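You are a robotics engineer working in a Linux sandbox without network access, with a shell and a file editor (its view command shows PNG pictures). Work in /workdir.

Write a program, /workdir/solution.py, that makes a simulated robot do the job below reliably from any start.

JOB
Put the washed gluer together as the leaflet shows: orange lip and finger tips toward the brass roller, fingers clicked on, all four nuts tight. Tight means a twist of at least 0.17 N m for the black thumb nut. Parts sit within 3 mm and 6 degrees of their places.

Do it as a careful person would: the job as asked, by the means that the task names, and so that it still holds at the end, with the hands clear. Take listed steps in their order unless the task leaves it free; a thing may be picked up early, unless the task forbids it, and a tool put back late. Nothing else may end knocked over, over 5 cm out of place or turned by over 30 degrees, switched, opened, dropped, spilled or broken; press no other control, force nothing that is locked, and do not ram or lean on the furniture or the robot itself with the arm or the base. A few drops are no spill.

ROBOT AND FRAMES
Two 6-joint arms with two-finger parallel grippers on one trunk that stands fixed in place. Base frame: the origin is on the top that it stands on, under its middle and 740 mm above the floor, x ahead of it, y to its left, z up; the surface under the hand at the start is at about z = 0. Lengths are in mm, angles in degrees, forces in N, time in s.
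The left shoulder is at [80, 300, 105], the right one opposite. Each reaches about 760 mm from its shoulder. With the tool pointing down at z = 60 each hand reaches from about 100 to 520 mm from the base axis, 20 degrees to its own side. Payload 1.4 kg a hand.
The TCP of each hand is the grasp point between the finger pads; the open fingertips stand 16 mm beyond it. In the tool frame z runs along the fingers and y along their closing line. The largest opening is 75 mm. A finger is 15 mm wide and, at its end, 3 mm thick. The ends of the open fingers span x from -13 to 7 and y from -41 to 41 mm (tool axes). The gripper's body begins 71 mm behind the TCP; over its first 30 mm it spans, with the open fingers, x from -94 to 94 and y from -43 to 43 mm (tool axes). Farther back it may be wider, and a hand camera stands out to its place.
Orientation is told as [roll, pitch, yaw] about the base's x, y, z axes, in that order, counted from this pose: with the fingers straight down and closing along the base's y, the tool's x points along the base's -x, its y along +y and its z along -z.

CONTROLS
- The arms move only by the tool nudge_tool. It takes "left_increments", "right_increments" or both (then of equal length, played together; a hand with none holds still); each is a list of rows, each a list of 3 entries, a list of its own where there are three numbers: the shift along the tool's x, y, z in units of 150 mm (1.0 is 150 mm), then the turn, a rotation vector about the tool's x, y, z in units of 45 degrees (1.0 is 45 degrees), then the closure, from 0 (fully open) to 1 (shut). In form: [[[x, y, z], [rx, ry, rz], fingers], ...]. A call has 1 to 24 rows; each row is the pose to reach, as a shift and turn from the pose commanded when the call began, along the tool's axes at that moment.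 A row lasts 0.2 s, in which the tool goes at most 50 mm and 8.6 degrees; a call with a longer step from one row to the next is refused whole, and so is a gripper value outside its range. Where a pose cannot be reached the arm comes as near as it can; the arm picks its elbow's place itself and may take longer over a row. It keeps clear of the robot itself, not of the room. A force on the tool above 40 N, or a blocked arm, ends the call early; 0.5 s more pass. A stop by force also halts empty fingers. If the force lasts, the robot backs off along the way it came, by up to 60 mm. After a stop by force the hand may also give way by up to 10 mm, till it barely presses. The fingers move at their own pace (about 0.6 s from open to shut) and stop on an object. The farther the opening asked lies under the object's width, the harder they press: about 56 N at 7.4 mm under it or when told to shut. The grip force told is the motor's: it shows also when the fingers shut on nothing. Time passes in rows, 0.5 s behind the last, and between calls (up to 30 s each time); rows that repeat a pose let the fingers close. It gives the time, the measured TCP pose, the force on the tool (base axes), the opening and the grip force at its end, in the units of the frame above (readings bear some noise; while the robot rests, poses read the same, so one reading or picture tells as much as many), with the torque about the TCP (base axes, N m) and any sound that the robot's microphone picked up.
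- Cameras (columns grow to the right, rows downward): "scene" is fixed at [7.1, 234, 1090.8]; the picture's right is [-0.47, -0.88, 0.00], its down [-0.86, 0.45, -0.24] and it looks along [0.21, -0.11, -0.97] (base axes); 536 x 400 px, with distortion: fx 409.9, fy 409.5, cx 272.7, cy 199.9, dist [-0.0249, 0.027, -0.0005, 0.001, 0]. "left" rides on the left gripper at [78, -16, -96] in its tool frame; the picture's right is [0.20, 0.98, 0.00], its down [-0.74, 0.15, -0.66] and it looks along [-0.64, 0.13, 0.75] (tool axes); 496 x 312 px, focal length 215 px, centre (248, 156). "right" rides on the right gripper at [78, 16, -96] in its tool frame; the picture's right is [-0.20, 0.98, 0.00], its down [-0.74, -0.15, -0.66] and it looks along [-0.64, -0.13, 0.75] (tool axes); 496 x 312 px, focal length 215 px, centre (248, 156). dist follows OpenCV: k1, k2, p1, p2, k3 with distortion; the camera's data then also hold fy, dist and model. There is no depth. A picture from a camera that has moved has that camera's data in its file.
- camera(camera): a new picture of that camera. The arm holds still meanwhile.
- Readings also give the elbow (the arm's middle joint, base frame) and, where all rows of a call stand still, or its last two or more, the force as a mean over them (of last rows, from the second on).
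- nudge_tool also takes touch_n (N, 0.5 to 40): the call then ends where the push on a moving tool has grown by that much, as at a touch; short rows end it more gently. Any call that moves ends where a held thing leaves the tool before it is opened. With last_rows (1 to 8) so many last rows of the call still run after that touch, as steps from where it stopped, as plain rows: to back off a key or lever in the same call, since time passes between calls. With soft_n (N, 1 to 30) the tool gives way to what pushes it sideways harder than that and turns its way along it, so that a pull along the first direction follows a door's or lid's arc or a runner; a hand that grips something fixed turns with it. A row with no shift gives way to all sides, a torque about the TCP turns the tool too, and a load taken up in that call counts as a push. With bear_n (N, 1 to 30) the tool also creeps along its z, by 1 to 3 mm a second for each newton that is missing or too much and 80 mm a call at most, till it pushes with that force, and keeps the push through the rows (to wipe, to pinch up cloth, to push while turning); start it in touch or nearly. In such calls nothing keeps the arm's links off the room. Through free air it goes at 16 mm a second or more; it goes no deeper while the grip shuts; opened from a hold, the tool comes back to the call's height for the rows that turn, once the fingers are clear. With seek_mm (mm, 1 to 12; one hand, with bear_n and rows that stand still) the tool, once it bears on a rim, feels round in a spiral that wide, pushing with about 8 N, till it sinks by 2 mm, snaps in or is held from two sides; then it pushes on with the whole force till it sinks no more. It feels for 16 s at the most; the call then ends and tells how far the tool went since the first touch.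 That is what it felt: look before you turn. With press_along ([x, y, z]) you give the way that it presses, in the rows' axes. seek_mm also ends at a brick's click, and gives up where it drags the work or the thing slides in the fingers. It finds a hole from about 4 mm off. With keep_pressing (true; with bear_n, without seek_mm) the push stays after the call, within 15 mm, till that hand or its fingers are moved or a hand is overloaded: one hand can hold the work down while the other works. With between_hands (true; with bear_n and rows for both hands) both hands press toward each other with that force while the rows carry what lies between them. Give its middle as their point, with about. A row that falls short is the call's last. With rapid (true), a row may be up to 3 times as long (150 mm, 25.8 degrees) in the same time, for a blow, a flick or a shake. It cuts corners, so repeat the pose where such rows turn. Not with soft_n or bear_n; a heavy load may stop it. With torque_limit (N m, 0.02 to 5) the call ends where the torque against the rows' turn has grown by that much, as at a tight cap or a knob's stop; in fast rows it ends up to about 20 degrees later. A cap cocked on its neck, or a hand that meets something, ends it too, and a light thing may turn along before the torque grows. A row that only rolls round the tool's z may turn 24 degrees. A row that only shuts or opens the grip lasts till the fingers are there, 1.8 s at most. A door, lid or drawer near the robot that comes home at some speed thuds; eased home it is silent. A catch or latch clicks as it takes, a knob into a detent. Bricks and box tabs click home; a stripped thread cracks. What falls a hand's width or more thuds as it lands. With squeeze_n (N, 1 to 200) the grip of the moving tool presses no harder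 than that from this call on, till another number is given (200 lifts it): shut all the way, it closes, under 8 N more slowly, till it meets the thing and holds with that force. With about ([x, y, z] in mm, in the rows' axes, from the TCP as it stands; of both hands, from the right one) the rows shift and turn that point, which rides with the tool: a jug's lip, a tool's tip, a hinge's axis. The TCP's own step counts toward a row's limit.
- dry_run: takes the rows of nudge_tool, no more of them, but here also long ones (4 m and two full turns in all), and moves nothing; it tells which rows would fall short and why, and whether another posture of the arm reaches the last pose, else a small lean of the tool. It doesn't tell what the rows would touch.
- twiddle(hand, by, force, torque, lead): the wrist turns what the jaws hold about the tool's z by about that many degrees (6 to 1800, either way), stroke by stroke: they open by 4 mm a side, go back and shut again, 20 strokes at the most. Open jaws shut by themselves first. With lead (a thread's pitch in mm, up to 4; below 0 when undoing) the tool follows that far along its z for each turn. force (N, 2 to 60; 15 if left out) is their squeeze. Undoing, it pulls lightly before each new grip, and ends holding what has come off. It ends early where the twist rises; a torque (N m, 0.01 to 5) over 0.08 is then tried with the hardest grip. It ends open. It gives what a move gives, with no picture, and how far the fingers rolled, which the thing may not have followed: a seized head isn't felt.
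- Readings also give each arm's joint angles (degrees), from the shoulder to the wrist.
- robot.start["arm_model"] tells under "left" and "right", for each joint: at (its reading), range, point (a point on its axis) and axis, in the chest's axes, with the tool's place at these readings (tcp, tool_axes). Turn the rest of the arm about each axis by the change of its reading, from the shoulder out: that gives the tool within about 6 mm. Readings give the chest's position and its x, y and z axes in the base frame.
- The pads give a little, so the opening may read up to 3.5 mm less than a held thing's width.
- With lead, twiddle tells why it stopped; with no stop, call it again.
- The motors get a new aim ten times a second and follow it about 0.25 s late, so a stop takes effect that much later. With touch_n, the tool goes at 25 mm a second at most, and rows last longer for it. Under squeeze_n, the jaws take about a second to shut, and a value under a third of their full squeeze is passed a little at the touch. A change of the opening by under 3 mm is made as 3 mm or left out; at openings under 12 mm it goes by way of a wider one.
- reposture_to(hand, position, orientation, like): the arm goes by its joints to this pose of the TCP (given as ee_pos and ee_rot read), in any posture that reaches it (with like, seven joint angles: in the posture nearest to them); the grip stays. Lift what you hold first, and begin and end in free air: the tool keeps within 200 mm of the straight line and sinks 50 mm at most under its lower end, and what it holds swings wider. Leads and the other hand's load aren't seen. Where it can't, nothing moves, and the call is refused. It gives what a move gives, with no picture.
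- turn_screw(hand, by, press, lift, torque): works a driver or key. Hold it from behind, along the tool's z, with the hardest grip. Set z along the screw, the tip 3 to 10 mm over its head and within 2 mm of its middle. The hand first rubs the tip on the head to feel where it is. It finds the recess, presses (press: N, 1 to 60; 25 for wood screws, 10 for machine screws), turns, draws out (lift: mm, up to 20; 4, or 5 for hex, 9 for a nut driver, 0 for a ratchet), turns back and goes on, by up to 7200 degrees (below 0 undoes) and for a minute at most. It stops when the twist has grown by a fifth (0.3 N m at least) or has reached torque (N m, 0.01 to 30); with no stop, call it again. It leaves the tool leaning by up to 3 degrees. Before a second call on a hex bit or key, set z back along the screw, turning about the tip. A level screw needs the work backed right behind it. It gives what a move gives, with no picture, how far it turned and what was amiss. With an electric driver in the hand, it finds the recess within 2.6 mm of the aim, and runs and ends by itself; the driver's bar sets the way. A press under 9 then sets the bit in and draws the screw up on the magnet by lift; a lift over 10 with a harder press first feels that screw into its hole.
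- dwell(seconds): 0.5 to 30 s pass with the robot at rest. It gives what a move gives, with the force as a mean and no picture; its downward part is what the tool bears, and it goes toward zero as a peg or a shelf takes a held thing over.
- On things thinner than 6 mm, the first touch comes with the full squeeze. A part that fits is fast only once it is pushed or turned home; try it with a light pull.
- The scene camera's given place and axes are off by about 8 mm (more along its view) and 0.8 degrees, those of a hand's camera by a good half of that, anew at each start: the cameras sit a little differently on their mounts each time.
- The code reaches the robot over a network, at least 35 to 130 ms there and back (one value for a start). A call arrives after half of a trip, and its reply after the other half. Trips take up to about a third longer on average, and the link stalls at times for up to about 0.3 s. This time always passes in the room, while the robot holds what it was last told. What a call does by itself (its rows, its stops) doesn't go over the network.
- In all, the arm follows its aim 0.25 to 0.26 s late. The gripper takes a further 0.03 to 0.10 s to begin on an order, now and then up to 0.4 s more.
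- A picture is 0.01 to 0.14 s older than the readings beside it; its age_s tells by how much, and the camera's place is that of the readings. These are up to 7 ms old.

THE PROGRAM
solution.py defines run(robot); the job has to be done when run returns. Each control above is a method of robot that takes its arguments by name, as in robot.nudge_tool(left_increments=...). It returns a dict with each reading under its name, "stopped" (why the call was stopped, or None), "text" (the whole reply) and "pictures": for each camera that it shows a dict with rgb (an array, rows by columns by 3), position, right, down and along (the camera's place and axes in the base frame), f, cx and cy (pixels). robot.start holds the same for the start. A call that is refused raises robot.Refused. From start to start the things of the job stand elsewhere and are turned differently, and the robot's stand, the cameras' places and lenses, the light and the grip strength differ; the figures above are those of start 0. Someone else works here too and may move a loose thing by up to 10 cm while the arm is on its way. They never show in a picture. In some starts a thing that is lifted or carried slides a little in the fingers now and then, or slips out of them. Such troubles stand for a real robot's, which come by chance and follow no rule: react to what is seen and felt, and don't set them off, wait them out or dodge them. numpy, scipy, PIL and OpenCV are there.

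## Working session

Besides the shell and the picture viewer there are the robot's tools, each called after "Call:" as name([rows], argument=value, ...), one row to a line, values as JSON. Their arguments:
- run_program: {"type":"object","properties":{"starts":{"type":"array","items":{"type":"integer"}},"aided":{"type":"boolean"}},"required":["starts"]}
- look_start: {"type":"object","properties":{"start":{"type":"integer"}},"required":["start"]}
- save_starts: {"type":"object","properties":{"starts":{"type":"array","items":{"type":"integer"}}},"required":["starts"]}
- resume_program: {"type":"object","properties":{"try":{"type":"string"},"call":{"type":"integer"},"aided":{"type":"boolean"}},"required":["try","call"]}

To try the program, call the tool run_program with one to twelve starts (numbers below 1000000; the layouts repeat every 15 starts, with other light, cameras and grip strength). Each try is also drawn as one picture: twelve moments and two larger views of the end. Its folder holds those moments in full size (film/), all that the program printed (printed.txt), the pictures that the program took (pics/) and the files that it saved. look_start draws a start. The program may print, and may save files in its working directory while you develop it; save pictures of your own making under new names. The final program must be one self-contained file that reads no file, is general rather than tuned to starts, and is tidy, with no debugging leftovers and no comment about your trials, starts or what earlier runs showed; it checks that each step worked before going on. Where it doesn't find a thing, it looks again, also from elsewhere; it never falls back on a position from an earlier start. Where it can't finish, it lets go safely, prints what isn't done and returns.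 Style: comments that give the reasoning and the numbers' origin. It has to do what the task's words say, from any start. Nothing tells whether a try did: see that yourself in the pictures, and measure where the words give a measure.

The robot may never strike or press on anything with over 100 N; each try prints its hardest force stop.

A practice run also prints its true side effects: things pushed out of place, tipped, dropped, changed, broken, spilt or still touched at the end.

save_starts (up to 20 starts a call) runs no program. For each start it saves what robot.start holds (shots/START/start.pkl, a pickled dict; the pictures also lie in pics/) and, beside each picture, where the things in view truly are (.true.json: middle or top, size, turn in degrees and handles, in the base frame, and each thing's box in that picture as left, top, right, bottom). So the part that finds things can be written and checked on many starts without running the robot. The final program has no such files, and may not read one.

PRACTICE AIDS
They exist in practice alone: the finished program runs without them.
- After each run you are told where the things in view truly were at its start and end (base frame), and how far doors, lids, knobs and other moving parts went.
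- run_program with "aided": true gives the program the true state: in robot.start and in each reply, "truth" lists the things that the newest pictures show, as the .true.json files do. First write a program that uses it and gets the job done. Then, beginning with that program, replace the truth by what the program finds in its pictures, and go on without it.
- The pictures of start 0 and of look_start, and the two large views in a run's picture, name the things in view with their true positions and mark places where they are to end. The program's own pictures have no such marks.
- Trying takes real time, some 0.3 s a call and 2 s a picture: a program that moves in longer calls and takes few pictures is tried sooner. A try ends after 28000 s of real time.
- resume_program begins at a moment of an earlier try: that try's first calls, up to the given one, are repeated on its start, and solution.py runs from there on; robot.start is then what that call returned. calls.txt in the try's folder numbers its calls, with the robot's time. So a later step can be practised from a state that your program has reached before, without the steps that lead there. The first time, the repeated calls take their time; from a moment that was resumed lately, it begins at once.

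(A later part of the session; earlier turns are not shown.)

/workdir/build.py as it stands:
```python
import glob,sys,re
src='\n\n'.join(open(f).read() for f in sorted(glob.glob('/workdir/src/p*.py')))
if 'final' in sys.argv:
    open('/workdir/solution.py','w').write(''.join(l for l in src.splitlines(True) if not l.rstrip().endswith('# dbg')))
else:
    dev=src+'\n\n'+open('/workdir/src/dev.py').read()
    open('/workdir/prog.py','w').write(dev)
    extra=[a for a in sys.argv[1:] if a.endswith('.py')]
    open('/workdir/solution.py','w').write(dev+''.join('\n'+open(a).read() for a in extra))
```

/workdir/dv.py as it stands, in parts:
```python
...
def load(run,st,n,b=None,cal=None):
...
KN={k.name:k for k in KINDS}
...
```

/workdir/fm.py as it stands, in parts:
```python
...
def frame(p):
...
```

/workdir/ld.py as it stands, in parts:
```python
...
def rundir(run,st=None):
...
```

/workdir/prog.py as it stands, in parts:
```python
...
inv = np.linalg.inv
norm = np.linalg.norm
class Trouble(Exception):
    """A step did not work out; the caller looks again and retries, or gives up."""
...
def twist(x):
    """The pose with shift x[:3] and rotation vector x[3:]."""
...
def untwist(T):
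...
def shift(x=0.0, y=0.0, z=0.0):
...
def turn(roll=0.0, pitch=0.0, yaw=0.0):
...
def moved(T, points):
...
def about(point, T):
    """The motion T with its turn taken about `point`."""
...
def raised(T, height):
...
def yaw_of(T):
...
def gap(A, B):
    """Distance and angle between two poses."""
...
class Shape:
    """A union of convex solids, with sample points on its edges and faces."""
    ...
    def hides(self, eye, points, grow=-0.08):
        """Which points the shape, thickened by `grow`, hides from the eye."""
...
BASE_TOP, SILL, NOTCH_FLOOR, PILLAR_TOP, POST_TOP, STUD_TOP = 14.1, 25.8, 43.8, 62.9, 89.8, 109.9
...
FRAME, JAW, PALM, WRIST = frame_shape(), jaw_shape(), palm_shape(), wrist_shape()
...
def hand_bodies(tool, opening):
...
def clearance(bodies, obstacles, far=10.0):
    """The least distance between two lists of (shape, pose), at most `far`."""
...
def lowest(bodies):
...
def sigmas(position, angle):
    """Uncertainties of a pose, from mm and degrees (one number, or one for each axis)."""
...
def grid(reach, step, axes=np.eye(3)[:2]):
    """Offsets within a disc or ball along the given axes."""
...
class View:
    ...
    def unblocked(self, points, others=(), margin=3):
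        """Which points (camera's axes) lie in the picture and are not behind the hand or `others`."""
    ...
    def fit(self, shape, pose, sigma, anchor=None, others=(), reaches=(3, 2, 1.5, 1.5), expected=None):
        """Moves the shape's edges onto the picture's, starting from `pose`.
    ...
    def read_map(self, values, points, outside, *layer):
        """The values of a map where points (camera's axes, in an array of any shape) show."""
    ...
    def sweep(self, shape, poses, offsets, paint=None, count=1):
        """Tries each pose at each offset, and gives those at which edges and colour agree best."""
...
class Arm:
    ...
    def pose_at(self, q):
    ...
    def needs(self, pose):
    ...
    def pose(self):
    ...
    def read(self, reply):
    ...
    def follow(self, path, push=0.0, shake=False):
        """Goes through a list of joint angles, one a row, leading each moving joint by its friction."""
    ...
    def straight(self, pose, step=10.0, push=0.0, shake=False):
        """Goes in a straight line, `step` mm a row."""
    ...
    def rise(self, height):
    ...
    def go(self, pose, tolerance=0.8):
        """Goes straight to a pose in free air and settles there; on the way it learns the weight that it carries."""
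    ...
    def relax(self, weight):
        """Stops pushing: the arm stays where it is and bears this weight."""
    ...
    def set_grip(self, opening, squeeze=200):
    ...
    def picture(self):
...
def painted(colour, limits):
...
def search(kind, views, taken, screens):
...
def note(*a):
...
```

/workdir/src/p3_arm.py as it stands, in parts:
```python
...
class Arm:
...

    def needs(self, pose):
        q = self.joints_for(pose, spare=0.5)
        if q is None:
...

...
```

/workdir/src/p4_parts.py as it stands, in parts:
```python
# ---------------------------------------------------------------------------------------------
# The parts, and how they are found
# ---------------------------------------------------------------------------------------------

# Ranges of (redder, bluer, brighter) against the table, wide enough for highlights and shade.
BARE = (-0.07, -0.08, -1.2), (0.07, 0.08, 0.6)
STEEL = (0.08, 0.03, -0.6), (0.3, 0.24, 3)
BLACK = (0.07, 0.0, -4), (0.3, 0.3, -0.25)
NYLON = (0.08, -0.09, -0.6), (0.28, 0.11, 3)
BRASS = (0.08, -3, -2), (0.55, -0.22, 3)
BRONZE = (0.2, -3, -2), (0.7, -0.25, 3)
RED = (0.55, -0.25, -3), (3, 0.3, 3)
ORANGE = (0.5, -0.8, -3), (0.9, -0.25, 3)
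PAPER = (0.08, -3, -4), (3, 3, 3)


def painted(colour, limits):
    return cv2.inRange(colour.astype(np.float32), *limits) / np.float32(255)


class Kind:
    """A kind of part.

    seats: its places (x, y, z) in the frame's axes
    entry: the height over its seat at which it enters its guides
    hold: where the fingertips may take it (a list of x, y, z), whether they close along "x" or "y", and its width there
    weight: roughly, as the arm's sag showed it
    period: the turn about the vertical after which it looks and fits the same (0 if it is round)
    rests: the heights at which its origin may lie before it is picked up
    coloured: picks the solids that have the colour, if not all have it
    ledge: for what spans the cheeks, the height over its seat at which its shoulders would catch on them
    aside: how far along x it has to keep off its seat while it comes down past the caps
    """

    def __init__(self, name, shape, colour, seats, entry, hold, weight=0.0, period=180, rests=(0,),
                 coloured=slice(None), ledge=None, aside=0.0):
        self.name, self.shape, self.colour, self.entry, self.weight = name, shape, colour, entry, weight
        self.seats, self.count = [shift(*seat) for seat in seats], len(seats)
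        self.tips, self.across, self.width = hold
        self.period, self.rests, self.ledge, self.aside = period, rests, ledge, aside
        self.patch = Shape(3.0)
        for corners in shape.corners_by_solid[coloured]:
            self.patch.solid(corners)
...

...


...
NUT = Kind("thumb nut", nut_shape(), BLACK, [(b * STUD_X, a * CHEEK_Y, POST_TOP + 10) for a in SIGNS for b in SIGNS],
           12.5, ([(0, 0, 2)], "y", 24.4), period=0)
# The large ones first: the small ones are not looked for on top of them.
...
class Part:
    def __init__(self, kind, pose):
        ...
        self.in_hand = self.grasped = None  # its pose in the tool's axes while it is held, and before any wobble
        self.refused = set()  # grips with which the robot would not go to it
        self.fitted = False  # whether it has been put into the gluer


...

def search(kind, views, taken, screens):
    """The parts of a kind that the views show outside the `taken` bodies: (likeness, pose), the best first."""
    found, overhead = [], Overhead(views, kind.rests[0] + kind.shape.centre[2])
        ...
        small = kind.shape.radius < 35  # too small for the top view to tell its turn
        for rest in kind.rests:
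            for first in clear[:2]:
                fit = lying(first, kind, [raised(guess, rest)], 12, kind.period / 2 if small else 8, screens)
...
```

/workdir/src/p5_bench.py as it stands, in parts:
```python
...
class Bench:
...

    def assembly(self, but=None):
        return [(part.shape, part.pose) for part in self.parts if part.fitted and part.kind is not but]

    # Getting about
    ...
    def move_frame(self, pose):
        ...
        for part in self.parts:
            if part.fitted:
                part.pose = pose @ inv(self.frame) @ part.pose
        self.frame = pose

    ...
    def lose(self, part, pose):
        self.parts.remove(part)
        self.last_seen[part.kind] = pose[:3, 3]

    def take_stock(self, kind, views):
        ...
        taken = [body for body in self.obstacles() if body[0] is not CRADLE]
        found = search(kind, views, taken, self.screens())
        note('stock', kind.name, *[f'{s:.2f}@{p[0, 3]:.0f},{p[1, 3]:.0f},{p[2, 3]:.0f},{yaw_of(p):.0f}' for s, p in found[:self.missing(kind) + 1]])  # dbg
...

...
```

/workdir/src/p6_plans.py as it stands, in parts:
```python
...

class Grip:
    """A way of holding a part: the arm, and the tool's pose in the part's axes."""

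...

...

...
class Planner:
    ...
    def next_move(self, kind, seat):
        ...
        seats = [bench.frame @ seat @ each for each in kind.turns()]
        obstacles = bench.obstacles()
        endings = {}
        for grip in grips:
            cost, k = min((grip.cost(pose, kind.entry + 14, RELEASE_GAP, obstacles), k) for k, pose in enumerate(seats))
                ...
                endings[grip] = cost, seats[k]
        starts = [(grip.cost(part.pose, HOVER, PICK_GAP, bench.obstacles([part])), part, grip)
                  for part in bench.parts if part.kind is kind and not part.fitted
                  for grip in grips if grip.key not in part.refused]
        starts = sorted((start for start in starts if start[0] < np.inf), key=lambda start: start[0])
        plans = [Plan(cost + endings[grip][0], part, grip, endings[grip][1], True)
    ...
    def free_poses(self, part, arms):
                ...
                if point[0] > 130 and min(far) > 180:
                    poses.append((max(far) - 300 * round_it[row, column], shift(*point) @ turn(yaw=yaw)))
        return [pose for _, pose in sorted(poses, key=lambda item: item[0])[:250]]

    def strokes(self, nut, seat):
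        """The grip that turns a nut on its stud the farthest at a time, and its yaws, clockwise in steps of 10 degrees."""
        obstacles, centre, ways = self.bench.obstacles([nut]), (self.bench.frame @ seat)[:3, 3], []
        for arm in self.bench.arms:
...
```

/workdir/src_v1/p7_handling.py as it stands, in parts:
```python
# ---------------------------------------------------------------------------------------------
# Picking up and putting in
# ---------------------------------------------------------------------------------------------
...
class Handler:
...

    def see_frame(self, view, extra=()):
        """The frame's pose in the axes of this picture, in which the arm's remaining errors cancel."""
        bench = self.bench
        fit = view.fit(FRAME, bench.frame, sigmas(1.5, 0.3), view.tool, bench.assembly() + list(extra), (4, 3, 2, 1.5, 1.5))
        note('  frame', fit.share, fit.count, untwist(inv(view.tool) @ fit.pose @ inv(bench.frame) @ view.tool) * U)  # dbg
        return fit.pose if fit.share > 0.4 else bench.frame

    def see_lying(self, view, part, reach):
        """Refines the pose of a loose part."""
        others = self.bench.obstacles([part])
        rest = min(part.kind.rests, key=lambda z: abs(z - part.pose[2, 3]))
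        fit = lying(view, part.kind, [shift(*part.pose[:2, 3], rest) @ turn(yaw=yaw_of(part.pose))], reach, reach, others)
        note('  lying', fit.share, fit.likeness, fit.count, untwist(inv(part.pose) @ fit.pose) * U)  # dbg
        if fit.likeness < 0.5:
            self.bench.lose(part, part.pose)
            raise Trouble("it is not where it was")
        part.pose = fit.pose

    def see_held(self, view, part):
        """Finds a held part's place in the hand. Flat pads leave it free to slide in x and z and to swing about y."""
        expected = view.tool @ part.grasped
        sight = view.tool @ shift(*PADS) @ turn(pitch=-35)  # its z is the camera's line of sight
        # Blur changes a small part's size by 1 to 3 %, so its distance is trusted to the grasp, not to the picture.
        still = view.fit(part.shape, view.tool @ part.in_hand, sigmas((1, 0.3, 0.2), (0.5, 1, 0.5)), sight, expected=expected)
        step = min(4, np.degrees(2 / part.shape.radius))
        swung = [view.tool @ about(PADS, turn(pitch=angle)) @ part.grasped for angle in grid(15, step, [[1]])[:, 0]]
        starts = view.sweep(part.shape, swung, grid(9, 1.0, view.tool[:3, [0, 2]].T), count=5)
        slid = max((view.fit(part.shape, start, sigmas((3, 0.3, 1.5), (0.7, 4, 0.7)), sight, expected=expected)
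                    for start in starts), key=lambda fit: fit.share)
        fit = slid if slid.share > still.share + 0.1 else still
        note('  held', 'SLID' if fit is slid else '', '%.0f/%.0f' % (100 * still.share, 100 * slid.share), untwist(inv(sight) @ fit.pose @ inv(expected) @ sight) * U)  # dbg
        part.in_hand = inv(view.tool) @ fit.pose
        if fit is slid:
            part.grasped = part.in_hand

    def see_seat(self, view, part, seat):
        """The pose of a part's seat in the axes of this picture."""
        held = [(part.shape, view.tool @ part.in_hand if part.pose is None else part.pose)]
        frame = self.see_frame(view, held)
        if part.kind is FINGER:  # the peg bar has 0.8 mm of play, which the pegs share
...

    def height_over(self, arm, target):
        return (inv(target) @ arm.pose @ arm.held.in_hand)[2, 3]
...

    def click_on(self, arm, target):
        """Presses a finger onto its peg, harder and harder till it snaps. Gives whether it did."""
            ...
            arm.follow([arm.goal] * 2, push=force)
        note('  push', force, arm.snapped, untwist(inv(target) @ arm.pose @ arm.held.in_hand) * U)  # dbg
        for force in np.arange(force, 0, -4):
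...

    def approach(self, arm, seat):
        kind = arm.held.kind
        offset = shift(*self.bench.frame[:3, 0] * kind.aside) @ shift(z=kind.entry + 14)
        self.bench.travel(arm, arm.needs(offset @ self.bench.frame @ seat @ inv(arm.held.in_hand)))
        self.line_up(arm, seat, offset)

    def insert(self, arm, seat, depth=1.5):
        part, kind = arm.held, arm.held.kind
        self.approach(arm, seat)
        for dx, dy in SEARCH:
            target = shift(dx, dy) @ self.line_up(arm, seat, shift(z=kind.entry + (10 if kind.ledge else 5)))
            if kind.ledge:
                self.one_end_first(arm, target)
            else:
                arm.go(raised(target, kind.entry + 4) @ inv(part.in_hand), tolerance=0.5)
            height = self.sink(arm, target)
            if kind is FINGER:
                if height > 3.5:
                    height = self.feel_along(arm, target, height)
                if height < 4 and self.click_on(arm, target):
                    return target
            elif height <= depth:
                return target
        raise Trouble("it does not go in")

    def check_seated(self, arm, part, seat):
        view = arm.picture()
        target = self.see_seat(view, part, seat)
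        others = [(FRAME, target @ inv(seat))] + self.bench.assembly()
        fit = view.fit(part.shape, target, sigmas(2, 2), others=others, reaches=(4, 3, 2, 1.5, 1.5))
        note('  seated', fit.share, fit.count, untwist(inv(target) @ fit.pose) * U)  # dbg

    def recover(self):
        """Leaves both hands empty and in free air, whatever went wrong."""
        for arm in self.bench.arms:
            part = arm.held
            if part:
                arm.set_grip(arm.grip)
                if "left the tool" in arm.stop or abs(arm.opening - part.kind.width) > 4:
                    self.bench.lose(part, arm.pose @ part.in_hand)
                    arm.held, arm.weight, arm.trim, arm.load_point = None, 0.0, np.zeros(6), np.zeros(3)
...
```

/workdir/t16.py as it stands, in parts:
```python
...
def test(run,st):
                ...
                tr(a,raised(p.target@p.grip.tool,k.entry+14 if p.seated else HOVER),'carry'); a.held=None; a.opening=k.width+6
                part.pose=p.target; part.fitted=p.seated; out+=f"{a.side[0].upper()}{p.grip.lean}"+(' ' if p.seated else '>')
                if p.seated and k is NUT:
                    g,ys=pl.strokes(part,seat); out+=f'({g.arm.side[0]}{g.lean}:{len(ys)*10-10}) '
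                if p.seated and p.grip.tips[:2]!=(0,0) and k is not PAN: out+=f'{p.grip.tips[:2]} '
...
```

```bash
cd /workdir && export OMP_NUM_THREADS=1 OPENBLAS_NUM_THREADS=1 && cat > t30.py <<'E'
from dv import *
import re
def colour(v,k,pose,others):
    local=inv(v.camera)@pose; eye=inv(local)[:3,3]; f=k.patch.faces; f=f[((eye-f[:,:3])*f[:,3:]).sum(1)>0]
    p=f[:,:3]+0.2*f[:,3:]; p=p[~k.shape.hides(eye,p)]; p=moved(local,p); p=p[v.unblocked(p,others)]
    return (v.read_map(painted(v.colour,k.colour),p,0).mean() if len(p) else np.nan),len(p)
for run,st in ((19,15),(19,19)):
    t=open(ld.rundir(run,st)+'/notes.txt').read(); cur=None; prev=None
    for l in t.split('\n'):
        m=re.search(r'== (\w+ \w+)',l)
        if m: cur=m[1]
        m=re.search(r'p(\d+)\]   seated',l)
        if m:
            v=load(run,st,int(m[1])); w=v.d['world']; F=w['frame']; k=KN[cur]
            P=min([p for n,p,ih,f in w['parts'] if n==cur and not f],key=lambda p:norm(p[:2,3]-F[:2,3])-1000*(p[2,3]>12))
            out=[]
            for u in (v,prev or load(run,st,10)):
                w=u.d['world']; A=[(KN[n].shape,p) for n,p,ih,f in w['parts'] if f or (p is not None and u is prev and p[2,3]>12 and norm(p[:2,3]-F[:2,3])<110)]
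                f=u.fit(FRAME,F,sigmas(1.5,.3),u.tool,A,(4,3,2,1.5,1.5)); T=f.pose@inv(F)@P; O=[(FRAME,f.pose)]+A
                g=max([u.fit(k.shape,raised(T,h),sigmas((0.5,0.5,2),0.7),others=O) for h in range(0,19,3)],key=lambda g:g.share-0.005*abs(g.pose[2,3]-T[2,3]))
                out.append('edge %d colour %.2f (%d)'%(100*g.share,*colour(u,k,g.pose,O)))
            print(st,cur,' | '.join(out)); prev=v
E
python3 t30.py; cat /tmp/t16.out
```

```text
15 glue pan edge 75 colour 0.76 (879) | edge 26 colour 0.03 (972)
15 bronze bearing edge 90 colour 0.40 (81) | edge 40 colour 0.00 (12)
15 bronze bearing edge 84 colour 0.51 (84) | edge 30 colour 0.00 (88)
15 brass roller edge 91 colour 0.83 (447) | edge 54 colour 0.03 (441)
15 wiper bar edge 95 colour 0.93 (135) | edge 40 colour 0.00 (105)
15 peg bar edge 47 colour 0.76 (125) | edge 39 colour 0.00 (296)
15 brass finger edge 94 colour 0.67 (51) | edge 38 colour 0.15 (40)
15 brass finger edge 87 colour 0.57 (51) | edge 41 colour 0.00 (48)
15 brass finger edge 95 colour 0.65 (49) | edge 46 colour 0.00 (48)
15 nylon bearing edge 90 colour 0.94 (104) | edge 31 colour 0.04 (111)
15 nylon bearing edge 90 colour 0.65 (112) | edge 41 colour 0.07 (46)
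15 black roller edge 73 colour 0.85 (298) | edge 72 colour 0.19 (279)
15 red cap edge 99 colour 0.84 (121) | edge 44 colour 0.00 (7)
15 red cap edge 79 colour 0.75 (117) | edge 49 colour 0.00 (23)
15 feed plate edge 95 colour 1.00 (493) | edge 38 colour 0.23 (26)
19 glue pan edge 65 colour 0.78 (906) | edge 0 colour nan (0)
19 bronze bearing edge 89 colour 0.42 (84) | edge 33 colour 0.00 (1)
19 bronze bearing edge 99 colour 0.19 (78) | edge 43 colour 0.00 (43)
19 brass roller edge 96 colour 0.79 (411) | edge 45 colour 0.02 (447)
19 wiper bar edge 89 colour 0.92 (146) | edge 46 colour 0.00 (112)
19 peg bar edge 80 colour 0.81 (241) | edge 33 colour 0.00 (306)
19 brass finger edge 77 colour 0.67 (51) | edge 41 colour 0.04 (48)
19 brass finger edge 78 colour 0.57 (51) | edge 34 colour 0.00 (49)
19 brass finger edge 97 colour 0.57 (49) | edge 33 colour 0.00 (49)
19 nylon bearing edge 87 colour 0.87 (114) | edge 27 colour 0.06 (117)
19 nylon bearing edge 79 colour 0.78 (103) | edge 66 colour 0.00 (3)
19 black roller edge 84 colour 0.85 (270) | edge 55 colour 0.18 (339)
19 red cap edge 74 colour 0.92 (120) | edge 0 colour nan (0)
19 red cap edge 89 colour 0.77 (113) | edge 52 colour 0.00 (2)
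19 feed plate edge 83 colour 0.92 (520) | edge 64 colour 0.09 (22)
```

```bash
cd /workdir && python3 - <<'E'
s=open('src/p4_parts.py').read()
s=s.replace('''    aside: how far along x it has to keep off its seat while it comes down past the caps
''','''    aside: how far along x it has to keep off its seat while it comes down past the caps
    proud: how high over its seat it stays when it has only been dropped in
''')
s=s.replace("ledge=None, aside=0.0):","ledge=None, aside=0.0, proud=0.0):")
s=s.replace("self.period, self.rests, self.ledge, self.aside = period, rests, ledge, aside","self.period, self.rests, self.ledge, self.aside, self.proud = period, rests, ledge, aside, proud")
s=s.replace('''12.5, ([(0, 0, 2)], "y", 24.4), period=0)''','''12.5, ([(0, 0, 2)], "y", 24.4), period=0, proud=6.0)''')
s=s.replace('''        self.fitted = False  # whether it has been put into the gluer
''','''        self.seat = None  # its seat in the frame's axes, while it stands in that seat's guides
        self.fitted = False  # whether it is to stay there
''')
open('src/p4_parts.py','w').write(s)

s=open('src/p5_bench.py').read()
s=s.replace('''    def assembly(self, but=None):
        return [(part.shape, part.pose) for part in self.parts if part.fitted and part.kind is not but]
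''','''    def assembly(self, but=None):
        return [(part.shape, part.pose) for part in self.parts if part.seat is not None and part.kind is not but]
''')
s=s.replace('''            if part.fitted:
                part.pose = pose''','''            if part.seat is not None:
                part.pose = pose''')
open('src/p5_bench.py','w').write(s)

s=open('src/p7_handling.py').read()
a=s.index("    def see_frame("); b=s.index("    def see_lying(")
s=s[:a]+'''    def see_frame(self, view, extra=()):
        """The frame's pose in the axes of this picture, in which the arm's remaining errors cancel."""
        bench = self.bench

        def fit_from(start, sigma, anchor):
            others = [(shape, start @ inv(bench.frame) @ pose) for shape, pose in bench.assembly()] + list(extra)
            return view.fit(FRAME, start, sigma, anchor, others, (4, 3, 2, 1.5, 1.5))

        fit = fit_from(bench.frame, sigmas(1.5, 0.3), view.tool)
        note('  frame', fit.share, fit.count, untwist(inv(view.tool) @ fit.pose @ inv(bench.frame) @ view.tool) * U)  # dbg
        if fit.share > 0.65 or fit.count < 80:
            return fit.pose
        starts = view.sweep(FRAME, [bench.frame @ turn(yaw=yaw) for yaw in range(-20, 21, 2)], grid(100, 2.5), count=6)
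        wide = max((fit_from(start, sigmas((5, 5, 1.5), (0.3, 0.3, 2)), start) for start in starts),
                   key=lambda each: each.share * (each.count > 80))
        note('  WIDE frame', wide.share, wide.count, untwist(inv(bench.frame) @ wide.pose) * U)  # dbg
        if wide.share > max(0.7, fit.share + 0.15):
            if gap(wide.pose, bench.frame)[0] > 4:
                bench.move_frame(wide.pose)
            return wide.pose
        if fit.share < 0.45:
            raise Trouble("the frame is not where it was")
        return fit.pose

'''+s[b:]

a=s.index("    def see_held("); b=s.index("    def see_seat(")
s=s[:a]+'''    def see_held(self, view, part):
        """Finds a held part's place in the hand. Flat pads leave it free to slide in x and z and to swing about y."""
        expected = view.tool @ part.grasped
        sight = view.tool @ shift(*PADS) @ turn(pitch=-35)  # its z is the camera's line of sight
        # Blur changes a small part's size by 1 to 3 %, so its distance is trusted to the grasp, not to the picture.
        fit = view.fit(part.shape, view.tool @ part.in_hand, sigmas((1, 0.3, 0.2), (0.5, 1, 0.5)), sight, expected=expected)
        for swing, slide in ((15, 9), (50, 24)):
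            angles = grid(swing, min(4, np.degrees(2 / part.shape.radius)), [[1]])[:, 0]
            swung = [view.tool @ about(PADS, turn(pitch=angle)) @ inv(view.tool) @ expected for angle in angles]
            starts = view.sweep(part.shape, swung, grid(slide, 1.0, view.tool[:3, [0, 2]].T), count=5)
            slid = max((view.fit(part.shape, start, sigmas((3, 0.3, 1.5), (0.7, 4, 0.7)), sight, expected=expected)
                        for start in starts), key=lambda each: each.share)
            note('  held', 'SLID' if slid.share > max(0.6, fit.share + 0.1) else '', '%.0f/%.0f' % (100 * fit.share, 100 * slid.share), untwist(inv(sight) @ (slid if slid.share > max(0.6, fit.share + 0.1) else fit).pose @ inv(expected) @ sight) * U)  # dbg
            if slid.share > max(0.6, fit.share + 0.1):
                fit, part.grasped = slid, inv(view.tool) @ slid.pose
            if fit.share > 0.6:  # the right place gives 0.7 or more
                break
        part.in_hand = inv(view.tool) @ fit.pose
        return fit.share > 0.5

'''+s[b:]

a=s.index("    # Picking up"); b=s.index("    def height_over(")
s=s[:a]+'''    def see_fitted(self, view, part):
        """A part's seat in the axes of this picture, and how high over it the part stands (None if it is not there)."""
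        target = self.see_seat(view, part, part.seat)
        others = [(FRAME, target @ inv(part.seat))] + self.bench.assembly(but=part.kind)
        fits = [view.fit(part.shape, raised(target, z), sigmas((0.5, 0.5, 2), 0.7), others=others) for z in range(0, 25, 3)]
        fit = max(fits, key=lambda each: each.share - 0.005 * abs(each.pose[2, 3] - target[2, 3]))
        note('  fitted', fit.share, fit.count, fit.pose[2, 3] - target[2, 3])  # dbg
        return target, fit.pose[2, 3] - target[2, 3] if fit.share > 0.55 else None

    def see_loose(self, view, part, reach):
        """Refines the pose of a part that is to be picked up, be it from the table or from the frame."""
        if part.seat is None:
            return self.see_lying(view, part, reach)
        target, height = self.see_fitted(view, part)
        if height is None:
            self.bench.lose(part, part.pose)
            raise Trouble("it is not in the frame")
        part.pose = raised(target, height)

    def is_down(self, arm, part, limit):
        """Whether a part stands at most `limit` over its seat; in doubt, it is looked at from elsewhere too."""
        for yaw in (None, 0, 60, -60):
            view = arm.picture() if yaw is None else self.bench.look_at(arm, part.pose[:3, 3], 190, yaws=(yaw,))
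            height = None if view is None else self.see_fitted(view, part)[1]
            if height is not None:
                part.pose = raised(self.bench.frame @ part.seat, max(0, height))
                if height < limit:
                    return True
        return False

    # Picking up

    def pick(self, part, grip):
        bench, arm, kind = self.bench, grip.arm, part.kind
        bench.make_room(arm)
        bench.travel(arm, arm.needs(raised(part.pose @ grip.tool, HOVER)))
        arm.set_grip(kind.width + (PICK_GAP if part.seat is None else RELEASE_GAP))
        self.see_loose(arm.picture(), part, 7)
        arm.go(raised(part.pose @ grip.tool, 6))
        self.see_loose(arm.picture(), part, 3)
        arm.straight(part.pose @ grip.tool, step=3)
        note('  at grasp', arm.lag)  # dbg
        arm.set_grip(0)
        note('  closed', arm.opening, arm.lag, DEV['reply'][arm.side + '_finger_force'])  # dbg
        if not kind.width - 4 < arm.opening < kind.width + 3:
            raise Trouble("the fingers did not get hold of it")
        # The pads centre the part and square it up.
        slack = untwist(inv(arm.pose) @ part.pose @ grip.tool)
        part.in_hand = part.grasped = twist(slack * [1, 0, 1, 0, 1, 0]) @ inv(grip.tool)
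        if part.seat is None:
            part.taken_from = part.pose
        arm.held, part.pose, part.seat = part, None, None
        arm.weight, arm.load_point = kind.weight, moved(part.in_hand, part.shape.centre)
        arm.go(raised(arm.pose_at(arm.goal), HOVER), tolerance=1.2)
        note('  lifted', arm.weight, arm.opening)  # dbg
        self.look_at_held(arm)

    def look_at_held(self, arm):
        view = arm.picture()
        if not self.see_held(view, arm.held):
            raise Trouble("it does not sit in the fingers as it should")
        return view

    # Putting down

    def let_go(self, arm, pose, rise):
        part = arm.held
        arm.relax(0.0)
        arm.set_grip(part.kind.width + RELEASE_GAP)
        arm.held, part.pose, arm.load_point = None, pose, np.zeros(3)
        note('  released', arm.lag)  # dbg
        arm.rise(rise)

    def put_down(self, arm, pose):
        part = arm.held
        self.bench.travel(arm, arm.needs(raised(pose, HOVER) @ inv(part.in_hand)))
        self.see_held(arm.picture(), part)
        arm.go(raised(pose, 8) @ inv(part.in_hand))
        arm.straight(raised(pose, -3) @ inv(part.in_hand), step=3)
        note('  down', arm.lag)  # dbg
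        self.let_go(arm, shift(*(arm.pose @ part.in_hand)[:2, 3], pose[2, 3]) @ turn(yaw=yaw_of(pose)), HOVER)

    # Putting in

    def line_up(self, arm, seat, offset):
        """Brings the held part to an offset from its seat, and gives the seat's pose as this arm sees it."""
        part, target = arm.held, self.bench.frame @ seat
        for _ in range(3):
            arm.go(offset @ target @ inv(part.in_hand), tolerance=1.2)
            view = self.look_at_held(arm)
            target = self.see_seat(view, part, seat)
            distance, angle = gap(offset @ target, view.tool @ part.in_hand)
            note('  line up', untwist(inv(offset @ target) @ view.tool @ part.in_hand) * U)  # dbg
            if distance < 3 and angle < 1.5:
                break
        return target

'''+s[b:]

s=s.replace("def click_on(self, arm, target):","def click_on(self, arm):")
s=s.replace("note('  push', force, arm.snapped, untwist(inv(target) @ arm.pose @ arm.held.in_hand) * U)  # dbg","note('  push', force, arm.snapped)  # dbg")
a=s.index("    def approach(")
s=s[:a]+'''    def approach(self, arm, seat):
        """Carries the held part to just above its guides."""
        bench, part = self.bench, arm.held
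        offset = shift(*bench.frame[:3, 0] * part.kind.aside) @ shift(z=part.kind.entry + 14)

        def goal():
            return arm.needs(offset @ bench.frame @ seat @ inv(part.in_hand))

        # Before it goes down among the posts, a look shows whether it has slid or the frame has been shifted.
        column = bench.column(arm, goal())
        above = next((q for q in column if lowest(bench.bodies(arm, arm.pose_at(q))) > STUD_TOP + 10), column[-1])
        if above is not column[0]:
            bench.travel(arm, above)
            view = self.look_at_held(arm)
            self.see_frame(view, [(part.shape, view.tool @ part.in_hand)])
        bench.travel(arm, goal())
        self.line_up(arm, seat, offset)

    def insert(self, arm, seat):
        """Lowers the held part into its guides till it is felt to be down, or heard to click."""
        part, kind = arm.held, arm.held.kind
        self.approach(arm, seat)
        for dx, dy in SEARCH:
            target = shift(dx, dy) @ self.line_up(arm, seat, shift(z=kind.entry + (10 if kind.ledge else 5)))
            if kind.ledge:
                self.one_end_first(arm, target)
            else:
                arm.go(raised(target, kind.entry + 4) @ inv(part.in_hand), tolerance=0.5)
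            height = self.sink(arm, target)
            if kind is FINGER:
                if height > 3.5:
                    height = self.feel_along(arm, target, height)
                if height < 4 and self.click_on(arm):
                    return
            elif height < kind.proud + 2:  # what is caught on a rim stands at least 3.6 mm higher
                return
        raise Trouble("it does not go in")

    def put_in(self, arm, seat):
        part, kind = arm.held, arm.held.kind
        self.insert(arm, seat)
        part.seat = seat
        self.let_go(arm, raised(self.bench.frame @ seat, kind.proud), kind.entry + 14)
        if not self.is_down(arm, part, kind.proud + 3):
            raise Trouble("it does not sit in its place")
        part.fitted = True

    # Tightening

    def tighten(self, nut, grip, yaws):
        """Runs a nut down its stud (1 mm a turn, clockwise) stroke by stroke, and draws it tight."""
        bench, arm = self.bench, grip.arm

        def tool(yaw, height):
            return shift(*centre) @ shift(z=height) @ turn(yaw=yaw) @ grip.tool

        def swing(start, end, push=0.0):
            path = [arm.goal]
            for yaw in np.linspace(start, end, int(abs(end - start) / 7.5) + 2)[1:]:
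                path.append(arm.needs(tool(yaw, height), path[-1]))
            arm.follow(path[1:], push)

        centre, first, last = (bench.frame @ nut.seat)[:3, 3], yaws[0], yaws[-1]
        bench.make_room(arm)
        bench.travel(arm, arm.needs(tool(first, NUT_HOVER)))
        arm.set_grip(NUT.width + STROKE_GAP)
        arm.go(tool(first, NUT_HOVER))
        target, height = self.see_fitted(arm.picture(), nut)
        centre, height = target[:3, 3], np.clip(NUT.proud if height is None else height, 0, NUT.proud)
        arm.go(tool(first, height))
        readings, snug, firm = [], False, 0
        # The thread may take a turn to start, and the height is seen to within 2 mm.
        for _ in range(int((height + 4) * 360 / (first - last)) + 3):
            # The grip that runs it down slips at 0.3 N m; only the last degrees get the full squeeze, in small steps.
            arm.set_grip(0, 200 if snug else 30)
            if abs(arm.opening - NUT.width) > 4:
                raise Trouble("the fingers did not get hold of the nut")
            yaw, met = first, False
            log = []  # dbg
            while yaw > last and firm < 2:
                yaw, before = max(last, yaw - (4 if snug else 60)), yaw
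                height = max(0.0, height - (before - yaw) / 360)
                swing(before, yaw, push=1.5)
                readings.append(arm.torque)
                log.append('%.0f' % (100 * arm.torque))  # dbg
                twist_felt = arm.torque - idle_twist(readings)
                met = met or twist_felt > 0.12
                firm += snug and twist_felt > TIGHT
                if met != snug and (met or yaw < first - 30):
                    break
            note('  stroke', snug, '%.1f' % height, *log)  # dbg
            arm.relax(0.0)
            arm.set_grip(NUT.width + STROKE_GAP)
            if firm == 2:
                break
            swing(yaw, first)
            snug = met
        arm.rise(NUT_HOVER)
        if firm < 2 or not self.is_down(arm, nut, 2.5):
            raise Trouble("the nut does not run down")

    # After trouble

    def recover(self, spots):
        """Leaves both hands empty. A held part goes back where it was taken from, or to one of `spots(part, arm)`."""
        for arm in self.bench.arms:
            part = arm.held
            if part:
                arm.relax(part.kind.weight)
                if "left the tool" in arm.stop or abs(arm.opening - part.kind.width) > 4:
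                    self.bench.lose(part, arm.pose @ part.in_hand)
                    arm.held, arm.load_point = None, np.zeros(3)
                else:
                    self.put_down(arm, next(spots(part, arm)))
            if arm.grip == 0:
                arm.relax(0.0)
                arm.set_grip(arm.opening + RELEASE_GAP)
            arm.stop = ""
'''
open('src/p7_handling.py','w').write(s)
E
cat /tmp/t16.out
```

```text
(no output)
```

```bash
cd /workdir && python3 - <<'E'
s=open('src/p3_arm.py').read()
s=s.replace('''    def needs(self, pose):
        q = self.joints_for(pose, spare=0.5)''','''    def needs(self, pose, near=None):
        q = self.joints_for(pose, near, spare=0.5)''')
open('src/p3_arm.py','w').write(s)

s=open('src/p4_parts.py').read()
s=s.replace('''        self.patch = Shape(3.0)
''','''        self.floor = -shape.corners[:, 2].min()  # its origin's height on the bare table
        self.patch = Shape(3.0)
''')
s=s.replace('''def search(kind, views, taken, screens):
    """The parts of a kind that the views show outside the `taken` bodies: (likeness, pose), the best first."""''','''def search(kind, views, taken, screens, rests):
    """The parts of a kind that the views show outside the `taken` bodies: (likeness, pose), the best first."""''')
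s=s.replace("        for rest in kind.rests:\n","        for rest in rests:\n")
s=s.replace('''        self.fitted = False  # whether it is to stay there
''','''        self.fitted = False  # whether it is to stay there
        self.tight = False
''')
open('src/p4_parts.py','w').write(s)

s=open('src/p5_bench.py').read()
s=s.replace("found = search(kind, views, taken, self.screens())","rests = {*kind.rests, kind.floor} if kind in self.last_seen else kind.rests  # a roller may have left its cradle\n        found = search(kind, views, taken, self.screens(), rests)")
s=s.replace('''        self.parts.remove(part)
''','''        self.parts.remove(part)
''')
open('src/p5_bench.py','w').write(s)

s=open('src/p6_plans.py').read()
s=s.replace('''class Grip:
''','''def access(part):
    """From how high a part is approached, and with how much wider fingers: there is less room in the frame."""
    return (HOVER, PICK_GAP) if part.seat is None else (part.kind.entry + 14, RELEASE_GAP)


class Grip:
''')
s=s.replace('''        obstacles = bench.obstacles()
        endings = {}
''','''        loose = [part for part in bench.parts if part.kind is kind and not part.fitted]
        astray = [part for part in loose if part.seat is not None]  # what stands in the frame has to be dealt with first
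        obstacles = bench.obstacles(astray)
        endings = {}
''')
s=s.replace('''        starts = [(grip.cost(part.pose, HOVER, PICK_GAP, bench.obstacles([part])), part, grip)
                  for part in bench.parts if part.kind is kind and not part.fitted
                  for grip in grips if grip.key not in part.refused]
''','''        starts = [(grip.cost(part.pose, *access(part), bench.obstacles([part])), part, grip)
                  for part in astray or loose for grip in grips if grip.key not in part.refused]
''')
s=s.replace("poses.append((max(far) - 300 * round_it[row, column], shift(*point) @ turn(yaw=yaw)))","pose = shift(*point, part.kind.floor) @ turn(yaw=yaw)\n                    poses.append((max(far) - 300 * round_it[row, column], pose))")
s=s.replace('''    def strokes(self, nut, seat):''','''    def resting_places(self, arm):
        """Where this arm can put down what it holds: best where it came from."""
        part, obstacles = arm.held, self.bench.obstacles()
        for pose in ([] if part.taken_from is None else [part.taken_from]) + self.free_poses(part, [arm]):
            tool = pose @ inv(part.in_hand)
            if (all(arm.joints_for(raised(tool, height)) is not None for height in (-3, HOVER))
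                    and clearance(hand_bodies(tool, part.kind.width + RELEASE_GAP), obstacles) > 0):
                yield pose

    def strokes(self, nut):''')
s=s.replace("(self.bench.frame @ seat)[:3, 3], []","(self.bench.frame @ nut.seat)[:3, 3], []")
open('src/p6_plans.py','w').write(s)

s=open('src/p7_handling.py').read()
s=s.replace("rest = min(part.kind.rests, key=","rest = min((*part.kind.rests, part.kind.floor), key=")
s=s.replace('''        bench.make_room(arm)
        bench.travel(arm, arm.needs(raised(part.pose @ grip.tool, HOVER)))
        arm.set_grip(kind.width + (PICK_GAP if part.seat is None else RELEASE_GAP))
''','''        hover, gap_width = access(part)
        bench.make_room(arm)
        bench.travel(arm, arm.needs(raised(part.pose @ grip.tool, hover)))
        arm.set_grip(kind.width + gap_width)
''')
s=s.replace("arm.go(raised(arm.pose_at(arm.goal), HOVER), tolerance=1.2)","arm.go(raised(arm.pose_at(arm.goal), hover), tolerance=1.2)")
a=s.index("    # Tightening")
s=s[:a]+'''    def empty_hand(self, arm, places):
        """After trouble: finds out whether the hand still holds its part, and if so puts it down at one of the places."""
        part = arm.held
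        if part:
            arm.relax(part.kind.weight)
            if "left the tool" in arm.stop or abs(arm.opening - part.kind.width) > 4:
                self.bench.lose(part, arm.pose @ part.in_hand)
                arm.held, arm.load_point = None, np.zeros(3)
        arm.stop = ""
        if arm.held:
            place = next(places, None)
            if place is None:
                raise Trouble("there is no place to put it down")
            self.put_down(arm, place)
        elif arm.grip == 0:
            arm.relax(0.0)
            arm.set_grip(arm.opening + RELEASE_GAP)
'''
open('src/p7_handling.py','w').write(s)

open('src/p8_nuts.py','w').write('''# ---------------------------------------------------------------------------------------------
# Tightening a thumb nut
# ---------------------------------------------------------------------------------------------

PITCH = 1.0
# Twists (N m) beyond the arm's own friction, whose reading scatters by 0.05. The job asks for 0.17.
SNUG, TIGHT = 0.12, 0.3


class NutTurner:
    """Turns a nut clockwise on its stud, stroke by stroke. The hand may lean, so the whole arm takes part."""

    def __init__(self, handler, nut, grip, yaws):
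        self.handler, self.bench, self.nut, self.grip, self.arm = handler, handler.bench, nut, grip, grip.arm
        self.first, self.last, self.yaw = yaws[0], yaws[-1], yaws[0]
        self.centre, self.height = (self.bench.frame @ nut.seat)[:3, 3], NUT.proud
        self.idle = 0.0  # what the arm reads as twist with empty fingers

    def tool(self, yaw, height):
        return shift(*self.centre) @ shift(z=height) @ turn(yaw=yaw) @ self.grip.tool

    def swing(self, yaw, push=0.0):
        """Swings the hand about the stud, and gives the twist that it then meets."""
        path = [self.arm.goal]
        for each in np.linspace(self.yaw, yaw, int(abs(yaw - self.yaw) / 7.5) + 2)[1:]:
            path.append(self.arm.needs(self.tool(each, self.height), path[-1]))
        self.arm.follow(path[1:], push)
        self.yaw = yaw
        return self.arm.torque - self.idle

    def take_up(self):
        """Brings the open fingers round the nut."""
        arm = self.arm
        self.bench.make_room(arm)
        self.bench.travel(arm, arm.needs(self.tool(self.first, NUT_HOVER)))
        arm.set_grip(NUT.width + STROKE_GAP)
        arm.go(self.tool(self.first, NUT_HOVER))
        target, height = self.handler.see_fitted(arm.picture(), self.nut)
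        self.centre = target[:3, 3]
        if height is not None:
            self.height = np.clip(height, 0, NUT.proud)
        arm.go(self.tool(self.first, self.height))
        self.idle = np.median([self.swing(yaw) for yaw in np.linspace(self.first, self.last, 6)[1:]])
        note('  idle', self.idle, self.first - self.last)  # dbg

    def stroke(self, squeeze, step, enough):
        """Turns the nut in steps till `enough` says so of the twists met, and lets go. Gives these twists."""
        arm, twists = self.arm, []
        self.swing(self.first)
        arm.set_grip(0, squeeze)
        if abs(arm.opening - NUT.width) > 4:
            self.bench.lose(self.nut, self.nut.pose)
            raise Trouble("it is not on its stud")
        while self.yaw > self.last and not enough(np.array(twists)):
            yaw = max(self.last, self.yaw - step)
            self.height = max(0.0, self.height - PITCH * (self.yaw - yaw) / 360)
            twists.append(self.swing(yaw, push=1.5))  # the push makes the thread start
        note('  stroke', squeeze, '%.1f' % self.height, *['%.0f' % (100 * t) for t in twists])  # dbg
        arm.follow([arm.q])  # unwinds the arm, which would spring round when the fingers open
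        arm.set_grip(NUT.width + STROKE_GAP)
        return np.array(twists)

    def tighten(self):
        def snug(twists):
            return (twists > SNUG).any()

        def tight(twists):
            return (twists > TIGHT).sum() > 1

        self.take_up()
        # The thread may take a turn to start, and the height is seen to within 2 mm.
        for _ in range(int((self.height + 4) / PITCH * 360 / (self.first - self.last)) + 2):
            # A squeeze of 30 N slips at about 0.3 N m, so long steps cannot overdo it; the full one gets short steps.
            if snug(self.stroke(30, 60, snug)):
                if tight(self.stroke(200, 4, lambda twists: tight(twists) or len(twists) > 8 and not snug(twists))):
                    self.arm.rise(NUT_HOVER)
                    if not self.handler.is_down(self.arm, self.nut, 2.5):
                        raise Trouble("it binds before it is down")
                    self.nut.tight = True
                    return
        raise Trouble("it does not come tight")
''')

open('src/p9_job.py','w').write('''# ---------------------------------------------------------------------------------------------
# The job
# ---------------------------------------------------------------------------------------------

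# The leaflet's order. Each part drops in from above and is in the way of those before it.
ORDER = PAN, BRONZE_BEARING, BRASS_ROLLER, WIPER, PEG_BAR, FINGER, NYLON_BEARING, BLACK_ROLLER, CAP, NUT, PLATE
MOVES = 12  # for one seat, counting stops on the way and tries that fail


class Job:
    def __init__(self, robot):
        self.bench = Bench(robot)
        self.planner, self.handler = Planner(self.bench), Handler(self.bench)
        self.troubles = Trouble, robot.Refused
        self.arm = self.bench.arms[0]  # the one that worked last

    def part_in(self, seat):
        return next((part for part in self.bench.parts if part.fitted and gap(part.seat, seat)[0] < 1), None)

    def find_again(self, kind, seat):
        """Looks for missing parts: one that got away over its seat may have dropped into it."""
        bench = self.bench
        point = bench.last_seen.get(kind, bench.frame[:3, 3])
        if kind in bench.last_seen and norm((point - (bench.frame @ seat)[:3, 3])[:2]) < 20:
            part = Part(kind, bench.frame @ seat)
            part.seat, part.taken_from = seat, None
            if self.handler.is_down(self.arm, part, 25):
                bench.parts.append(part)
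        if bench.missing(kind):
            bench.look_round(kind, point)

    def move(self, kind, seat):
        """Takes a part of this kind to the seat, or to a spot from which it can get there."""
        if self.bench.missing(kind):
            self.find_again(kind, seat)
        try:
            plan = self.planner.next_move(kind, seat)
        except Trouble:
            for part in self.bench.parts:
                part.refused.clear()  # a grip that failed once is better than none
            raise
        note('==', kind.name, plan.grip.key, plan.seated, untwist(plan.target) * U)  # dbg
        self.arm = plan.grip.arm
        plan.part.refused.add(plan.grip.key)
        self.handler.pick(plan.part, plan.grip)
        if plan.seated:
            self.handler.put_in(self.arm, inv(self.bench.frame) @ plan.target)
        else:
            self.handler.put_down(self.arm, plan.target)
        plan.part.refused.clear()

    def empty_hands(self):
        for arm in self.bench.arms:
            places = self.planner.resting_places(arm)
            for _ in range(4):
                try:
                    self.handler.empty_hand(arm, places)
                    break
                except self.troubles as trouble:
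                    note('TROUBLE in recovery', trouble)  # dbg
                    continue
            else:
                raise Trouble("a hand cannot put down what it holds")

    def fill(self, kind, seat):
        """Works on one seat till its part is in, and tight if it is a nut."""
        reason = "it took too many moves"
        for _ in range(MOVES):
            part = self.part_in(seat)
            try:
                if part is None:
                    self.move(kind, seat)
                elif kind is NUT and not part.tight:
                    grip, yaws = self.planner.strokes(part)
                    note('== turn nut', grip.key, True)  # dbg
                    self.arm = grip.arm
                    NutTurner(self.handler, part, grip, yaws).tighten()
                else:
                    return
            except self.troubles as trouble:
                note('TROUBLE', trouble)  # dbg
                reason = str(trouble)
                self.empty_hands()
        raise Trouble(f"{kind.name}: {reason}")

    def withdraw(self):
        for arm in self.bench.arms:
            try:
                self.bench.park(arm)
            except self.troubles:
                arm.rise(60)


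def run(robot):
    job = Job(robot)
    DEV['world'] = lambda: dict(frame=job.bench.frame, parts=[(p.kind.name, p.pose, p.in_hand, p.seat is not None) for p in job.bench.parts], leaflet=[p for _, p in job.bench.leaflet])  # dbg
    steps = [(kind, seat) for kind in ORDER for seat in kind.seats]
    try:
        job.bench.begin()
        while steps:
            checkpoint(job, len(steps))  # dbg
            job.fill(*steps[0])
            steps.pop(0)
        print("The gluer is put together.")
    except job.troubles as trouble:
        # Later parts would shut out the one that is missing, so the work ends here.
        print(f"Stopped ({trouble}). Not done:", ", ".join(kind.name for kind, _ in steps))
    job.withdraw()
''')

s=open('src/dev.py').read()
s+='''def checkpoint(job, left):
    if not DEV['live']: return
    b = job.bench; os.makedirs('state', exist_ok=True)
    d = dict(calls=DEV['calls'], n=DEV['n'], left=left, frame=b.frame, leaflet=[p for _, p in b.leaflet], cradles=[p for s, p in b.fixtures if s is CRADLE],
             last_seen={k.name: p for k, p in b.last_seen.items()},
             parts=[dict({k: v for k, v in vars(p).items() if k not in ('kind', 'shape')}, kind=p.kind.name) for p in b.parts],
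             arms=[{k: v for k, v in vars(a).items() if k != 'robot'} for a in b.arms])
    pickle.dump(d, open(f'state/{left:02d}.pkl', 'wb'))
    if not os.path.exists('state/bare.pkl'): pickle.dump(dict(bare=b.bare.bare, seen=b.bare.seen), open('state/bare.pkl', 'wb'))
    note('step', left, 'clock', DEV['clock'])
run = guarded(run)
'''
open('src/dev.py','w').write(s)
s=open('t16.py').read()
s=s.replace("g,ys=pl.strokes(part,seat)","g,ys=pl.strokes(part)").replace("part.fitted=p.seated;","part.fitted=p.seated; part.seat=inv(b.frame)@p.target if p.seated else None;")
open('t16.py','w').write(s)
E
cat /tmp/t16.out; ps aux | grep t16 | head -3
```

```text
(no output)
```

```bash
cd /workdir && python3 - <<'E'
s=open('src/p9_job.py').read()
s=s.replace('''        self.arm = plan.grip.arm
        plan.part.refused.add(plan.grip.key)
''','''        self.arm, seat = plan.grip.arm, inv(self.bench.frame) @ plan.target
        plan.part.refused.add(plan.grip.key)  # till it has worked
''')
s=s.replace("self.handler.put_in(self.arm, inv(self.bench.frame) @ plan.target)","self.handler.put_in(self.arm, seat)")
open('src/p9_job.py','w').write(s)
s=open('src/p4_parts.py').read()
s=s.replace("# grips with which the robot would not go to it","# grips that have led to trouble")
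open('src/p4_parts.py','w').write(s)
E
sleep 420; cat /tmp/t16.out
```

```text
17 |glue L0 |bronz L7 L14 |brass L7 |wiper R7 |peg R21 (0, 20) |brass R14 R7>L7 R28>L7 |nylon R0>L7 R7 |black L7 |red L7 R14 |thumb L7 (l7:170) L7 (l0:170) R14 (r21:140) R7 (r7:170) |feed R7  95s
18 |glue L0 |bronz L7 L14 |brass L7 |wiper R7 |peg R14 (0, -35) |brass R14 R21 R-7>L7 |nylon R7>L7 R-7>R7 |black L7 |red L7 R-14>R7 |thumb L7 (l0:170) L7 (l0:170) R14 (r14:150) L14 (r7:170) |feed R7  95s
19 |glue L0 |bronz L7 L14 |brass L7 |wiper R7 |peg R21 (0, -20) |brass R14 R-14>L7 L14>L7 |nylon R0>L7 R14 |black L7 |red L7 R14 |thumb L7 (l0:170) L7 (l0:170) R14 (r21:140) L14 (r7:150) |feed L7  98s
24 |glue L0 |bronz L7 L-14>R7 |brass L7 |wiper R7 |peg R21 (0, -20) |brass R14 R0>L7 R28>L7 |nylon R0>L7 R7 |black L7 |red L7 R-14>R14 |thumb L7 (l7:170) L7 (l0:170) R14 (r21:140) L14 (r7:170) |feed R7  95s
26 |glue L0 |bronz L7 L0>R7 |brass L7 |wiper R7 |peg R21 (0, -20) |brass R14 R0>L7 R-14>L7 |nylon R0>L7 R14 |black L7 |red L7 R14 |thumb L7 (l14:160) L7 (l0:170) R14 (r21:140) L14 (r7:170) |feed R7  91s
28 |glue L0 |bronz L7 L14 |brass L7 |wiper R7 |peg R21 (0, -20) |brass R14 R21 R0>L7 |nylon R0>L7 R7 |black L7 |red L7 R-21>R7 |thumb L7 (l7:170) L7 (l0:170) R14 (r14:140) L14 (r7:170) |feed L7  87s
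29 |glue L0 |bronz L7 L14 |brass L7 |wiper R7 |peg R21 (0, -20) |brass R14 R21 R-14>L7 |nylon R0>L7 R7 |black L7 |red L7 R-28>R14 |thumb L7 (l7:170) L7 (l0:170) R14 (r21:140) R7 (r7:170) |feed R7  90s
15 |glue L0 |bronz L7 L0>R7 |brass L7 |wiper R7 |peg R14 (0, 20) |brass R14 R21 R-14>L7 |nylon R0>L7 R7 |black L7 |red L7 R7 |thumb L14 (l14:140) L7 (l7:170) R14 (r14:160) L14 (r7:170) |feed R7  85s
16 |glue L0 |bronz L7 L-7>R14 |brass L7 |wiper R14 |peg R21 (0, -20) |brass R21 R0>L7 R28>L7 |nylon R0>L7 R14 |black L7 |red L7 R14 |thumb L7 (l7:170) L7 (l0:170) R14 (r21:120) R14 (r14:130) |feed R14  87s
20 |glue L0 |bronz L7 L0>R7 |brass L7 |wiper R7 |peg R21 (0, -20) |brass R14 R0>L7 R-14>L7 |nylon R0>L7 R7 |black L7 |red L7 R14 (-25, 0) |thumb L7 (l0:170) L7 (l0:170) R14 (r21:140) L-42>R7 (r7:170) |feed R7  93s
21 |glue L0 |bronz L0 L7 |brass L7 |wiper R7 |peg R21 (0, -20) |brass R14 R21 R14>L0 |nylon R0>L0 R7 |black L0 |red L7 R14 |thumb L7 (l0:170) L0 (l0:170) R14 (r14:140) L7 (l7:170) |feed L7  88s
22 |glue L0 |bronz L7 L14 |brass L7 |wiper R14 |peg R21 (0, 20) |brass R21 R-14>L7 R-7>L7 |nylon R0>L7 R14 |black L7 |red L7 R14 |thumb L7 (l7:170) L7 (l0:170) R14 (r21:120) L14 (r14:140) |feed R7  82s
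23 |glue L0 |bronz L7 L-7>R7 |brass L7 |wiper R7 |peg R14 (0, 20) |brass R14 R21 R21>L0 |nylon R0>L7 R7 |black L0 |red L7 R-21>R7 |thumb L7 (l0:170) L7 (l0:170) R14 (r7:160) L14 (r7:170) |feed R7  88s
25 |glue L0 |bronz L7 L14 |brass L7 |wiper R7 |peg R21 (0, -20) |brass R14 R21 R0>L7 |nylon R0>L7 R7 |black L7 |red L7 R-14>R14 |thumb L7 (l7:170) L7 (l0:170) R14 (r14:130) L14 (r7:170) |feed R7  77s
27 |glue L0 |bronz L7 L-14>R14 |brass L7 |wiper R14 |peg R21 (0, -20) |brass R21 R14>L7 R21>L7 |nylon R0>L7 R28>R14 |black L7 |red L7 R-14>R14 |thumb L7 (l7:170) L7 (l0:170) R14 (r21:120) L14 (l14:140) |feed L7  81s

real	11m47.448s
user	21m55.806s
sys	0m0.905s
```

```bash
cd /workdir && python3 build.py && python3 -c "import solution" && python3 -m pyflakes solution.py 2>/dev/null | head
```

```text
(no output)
```

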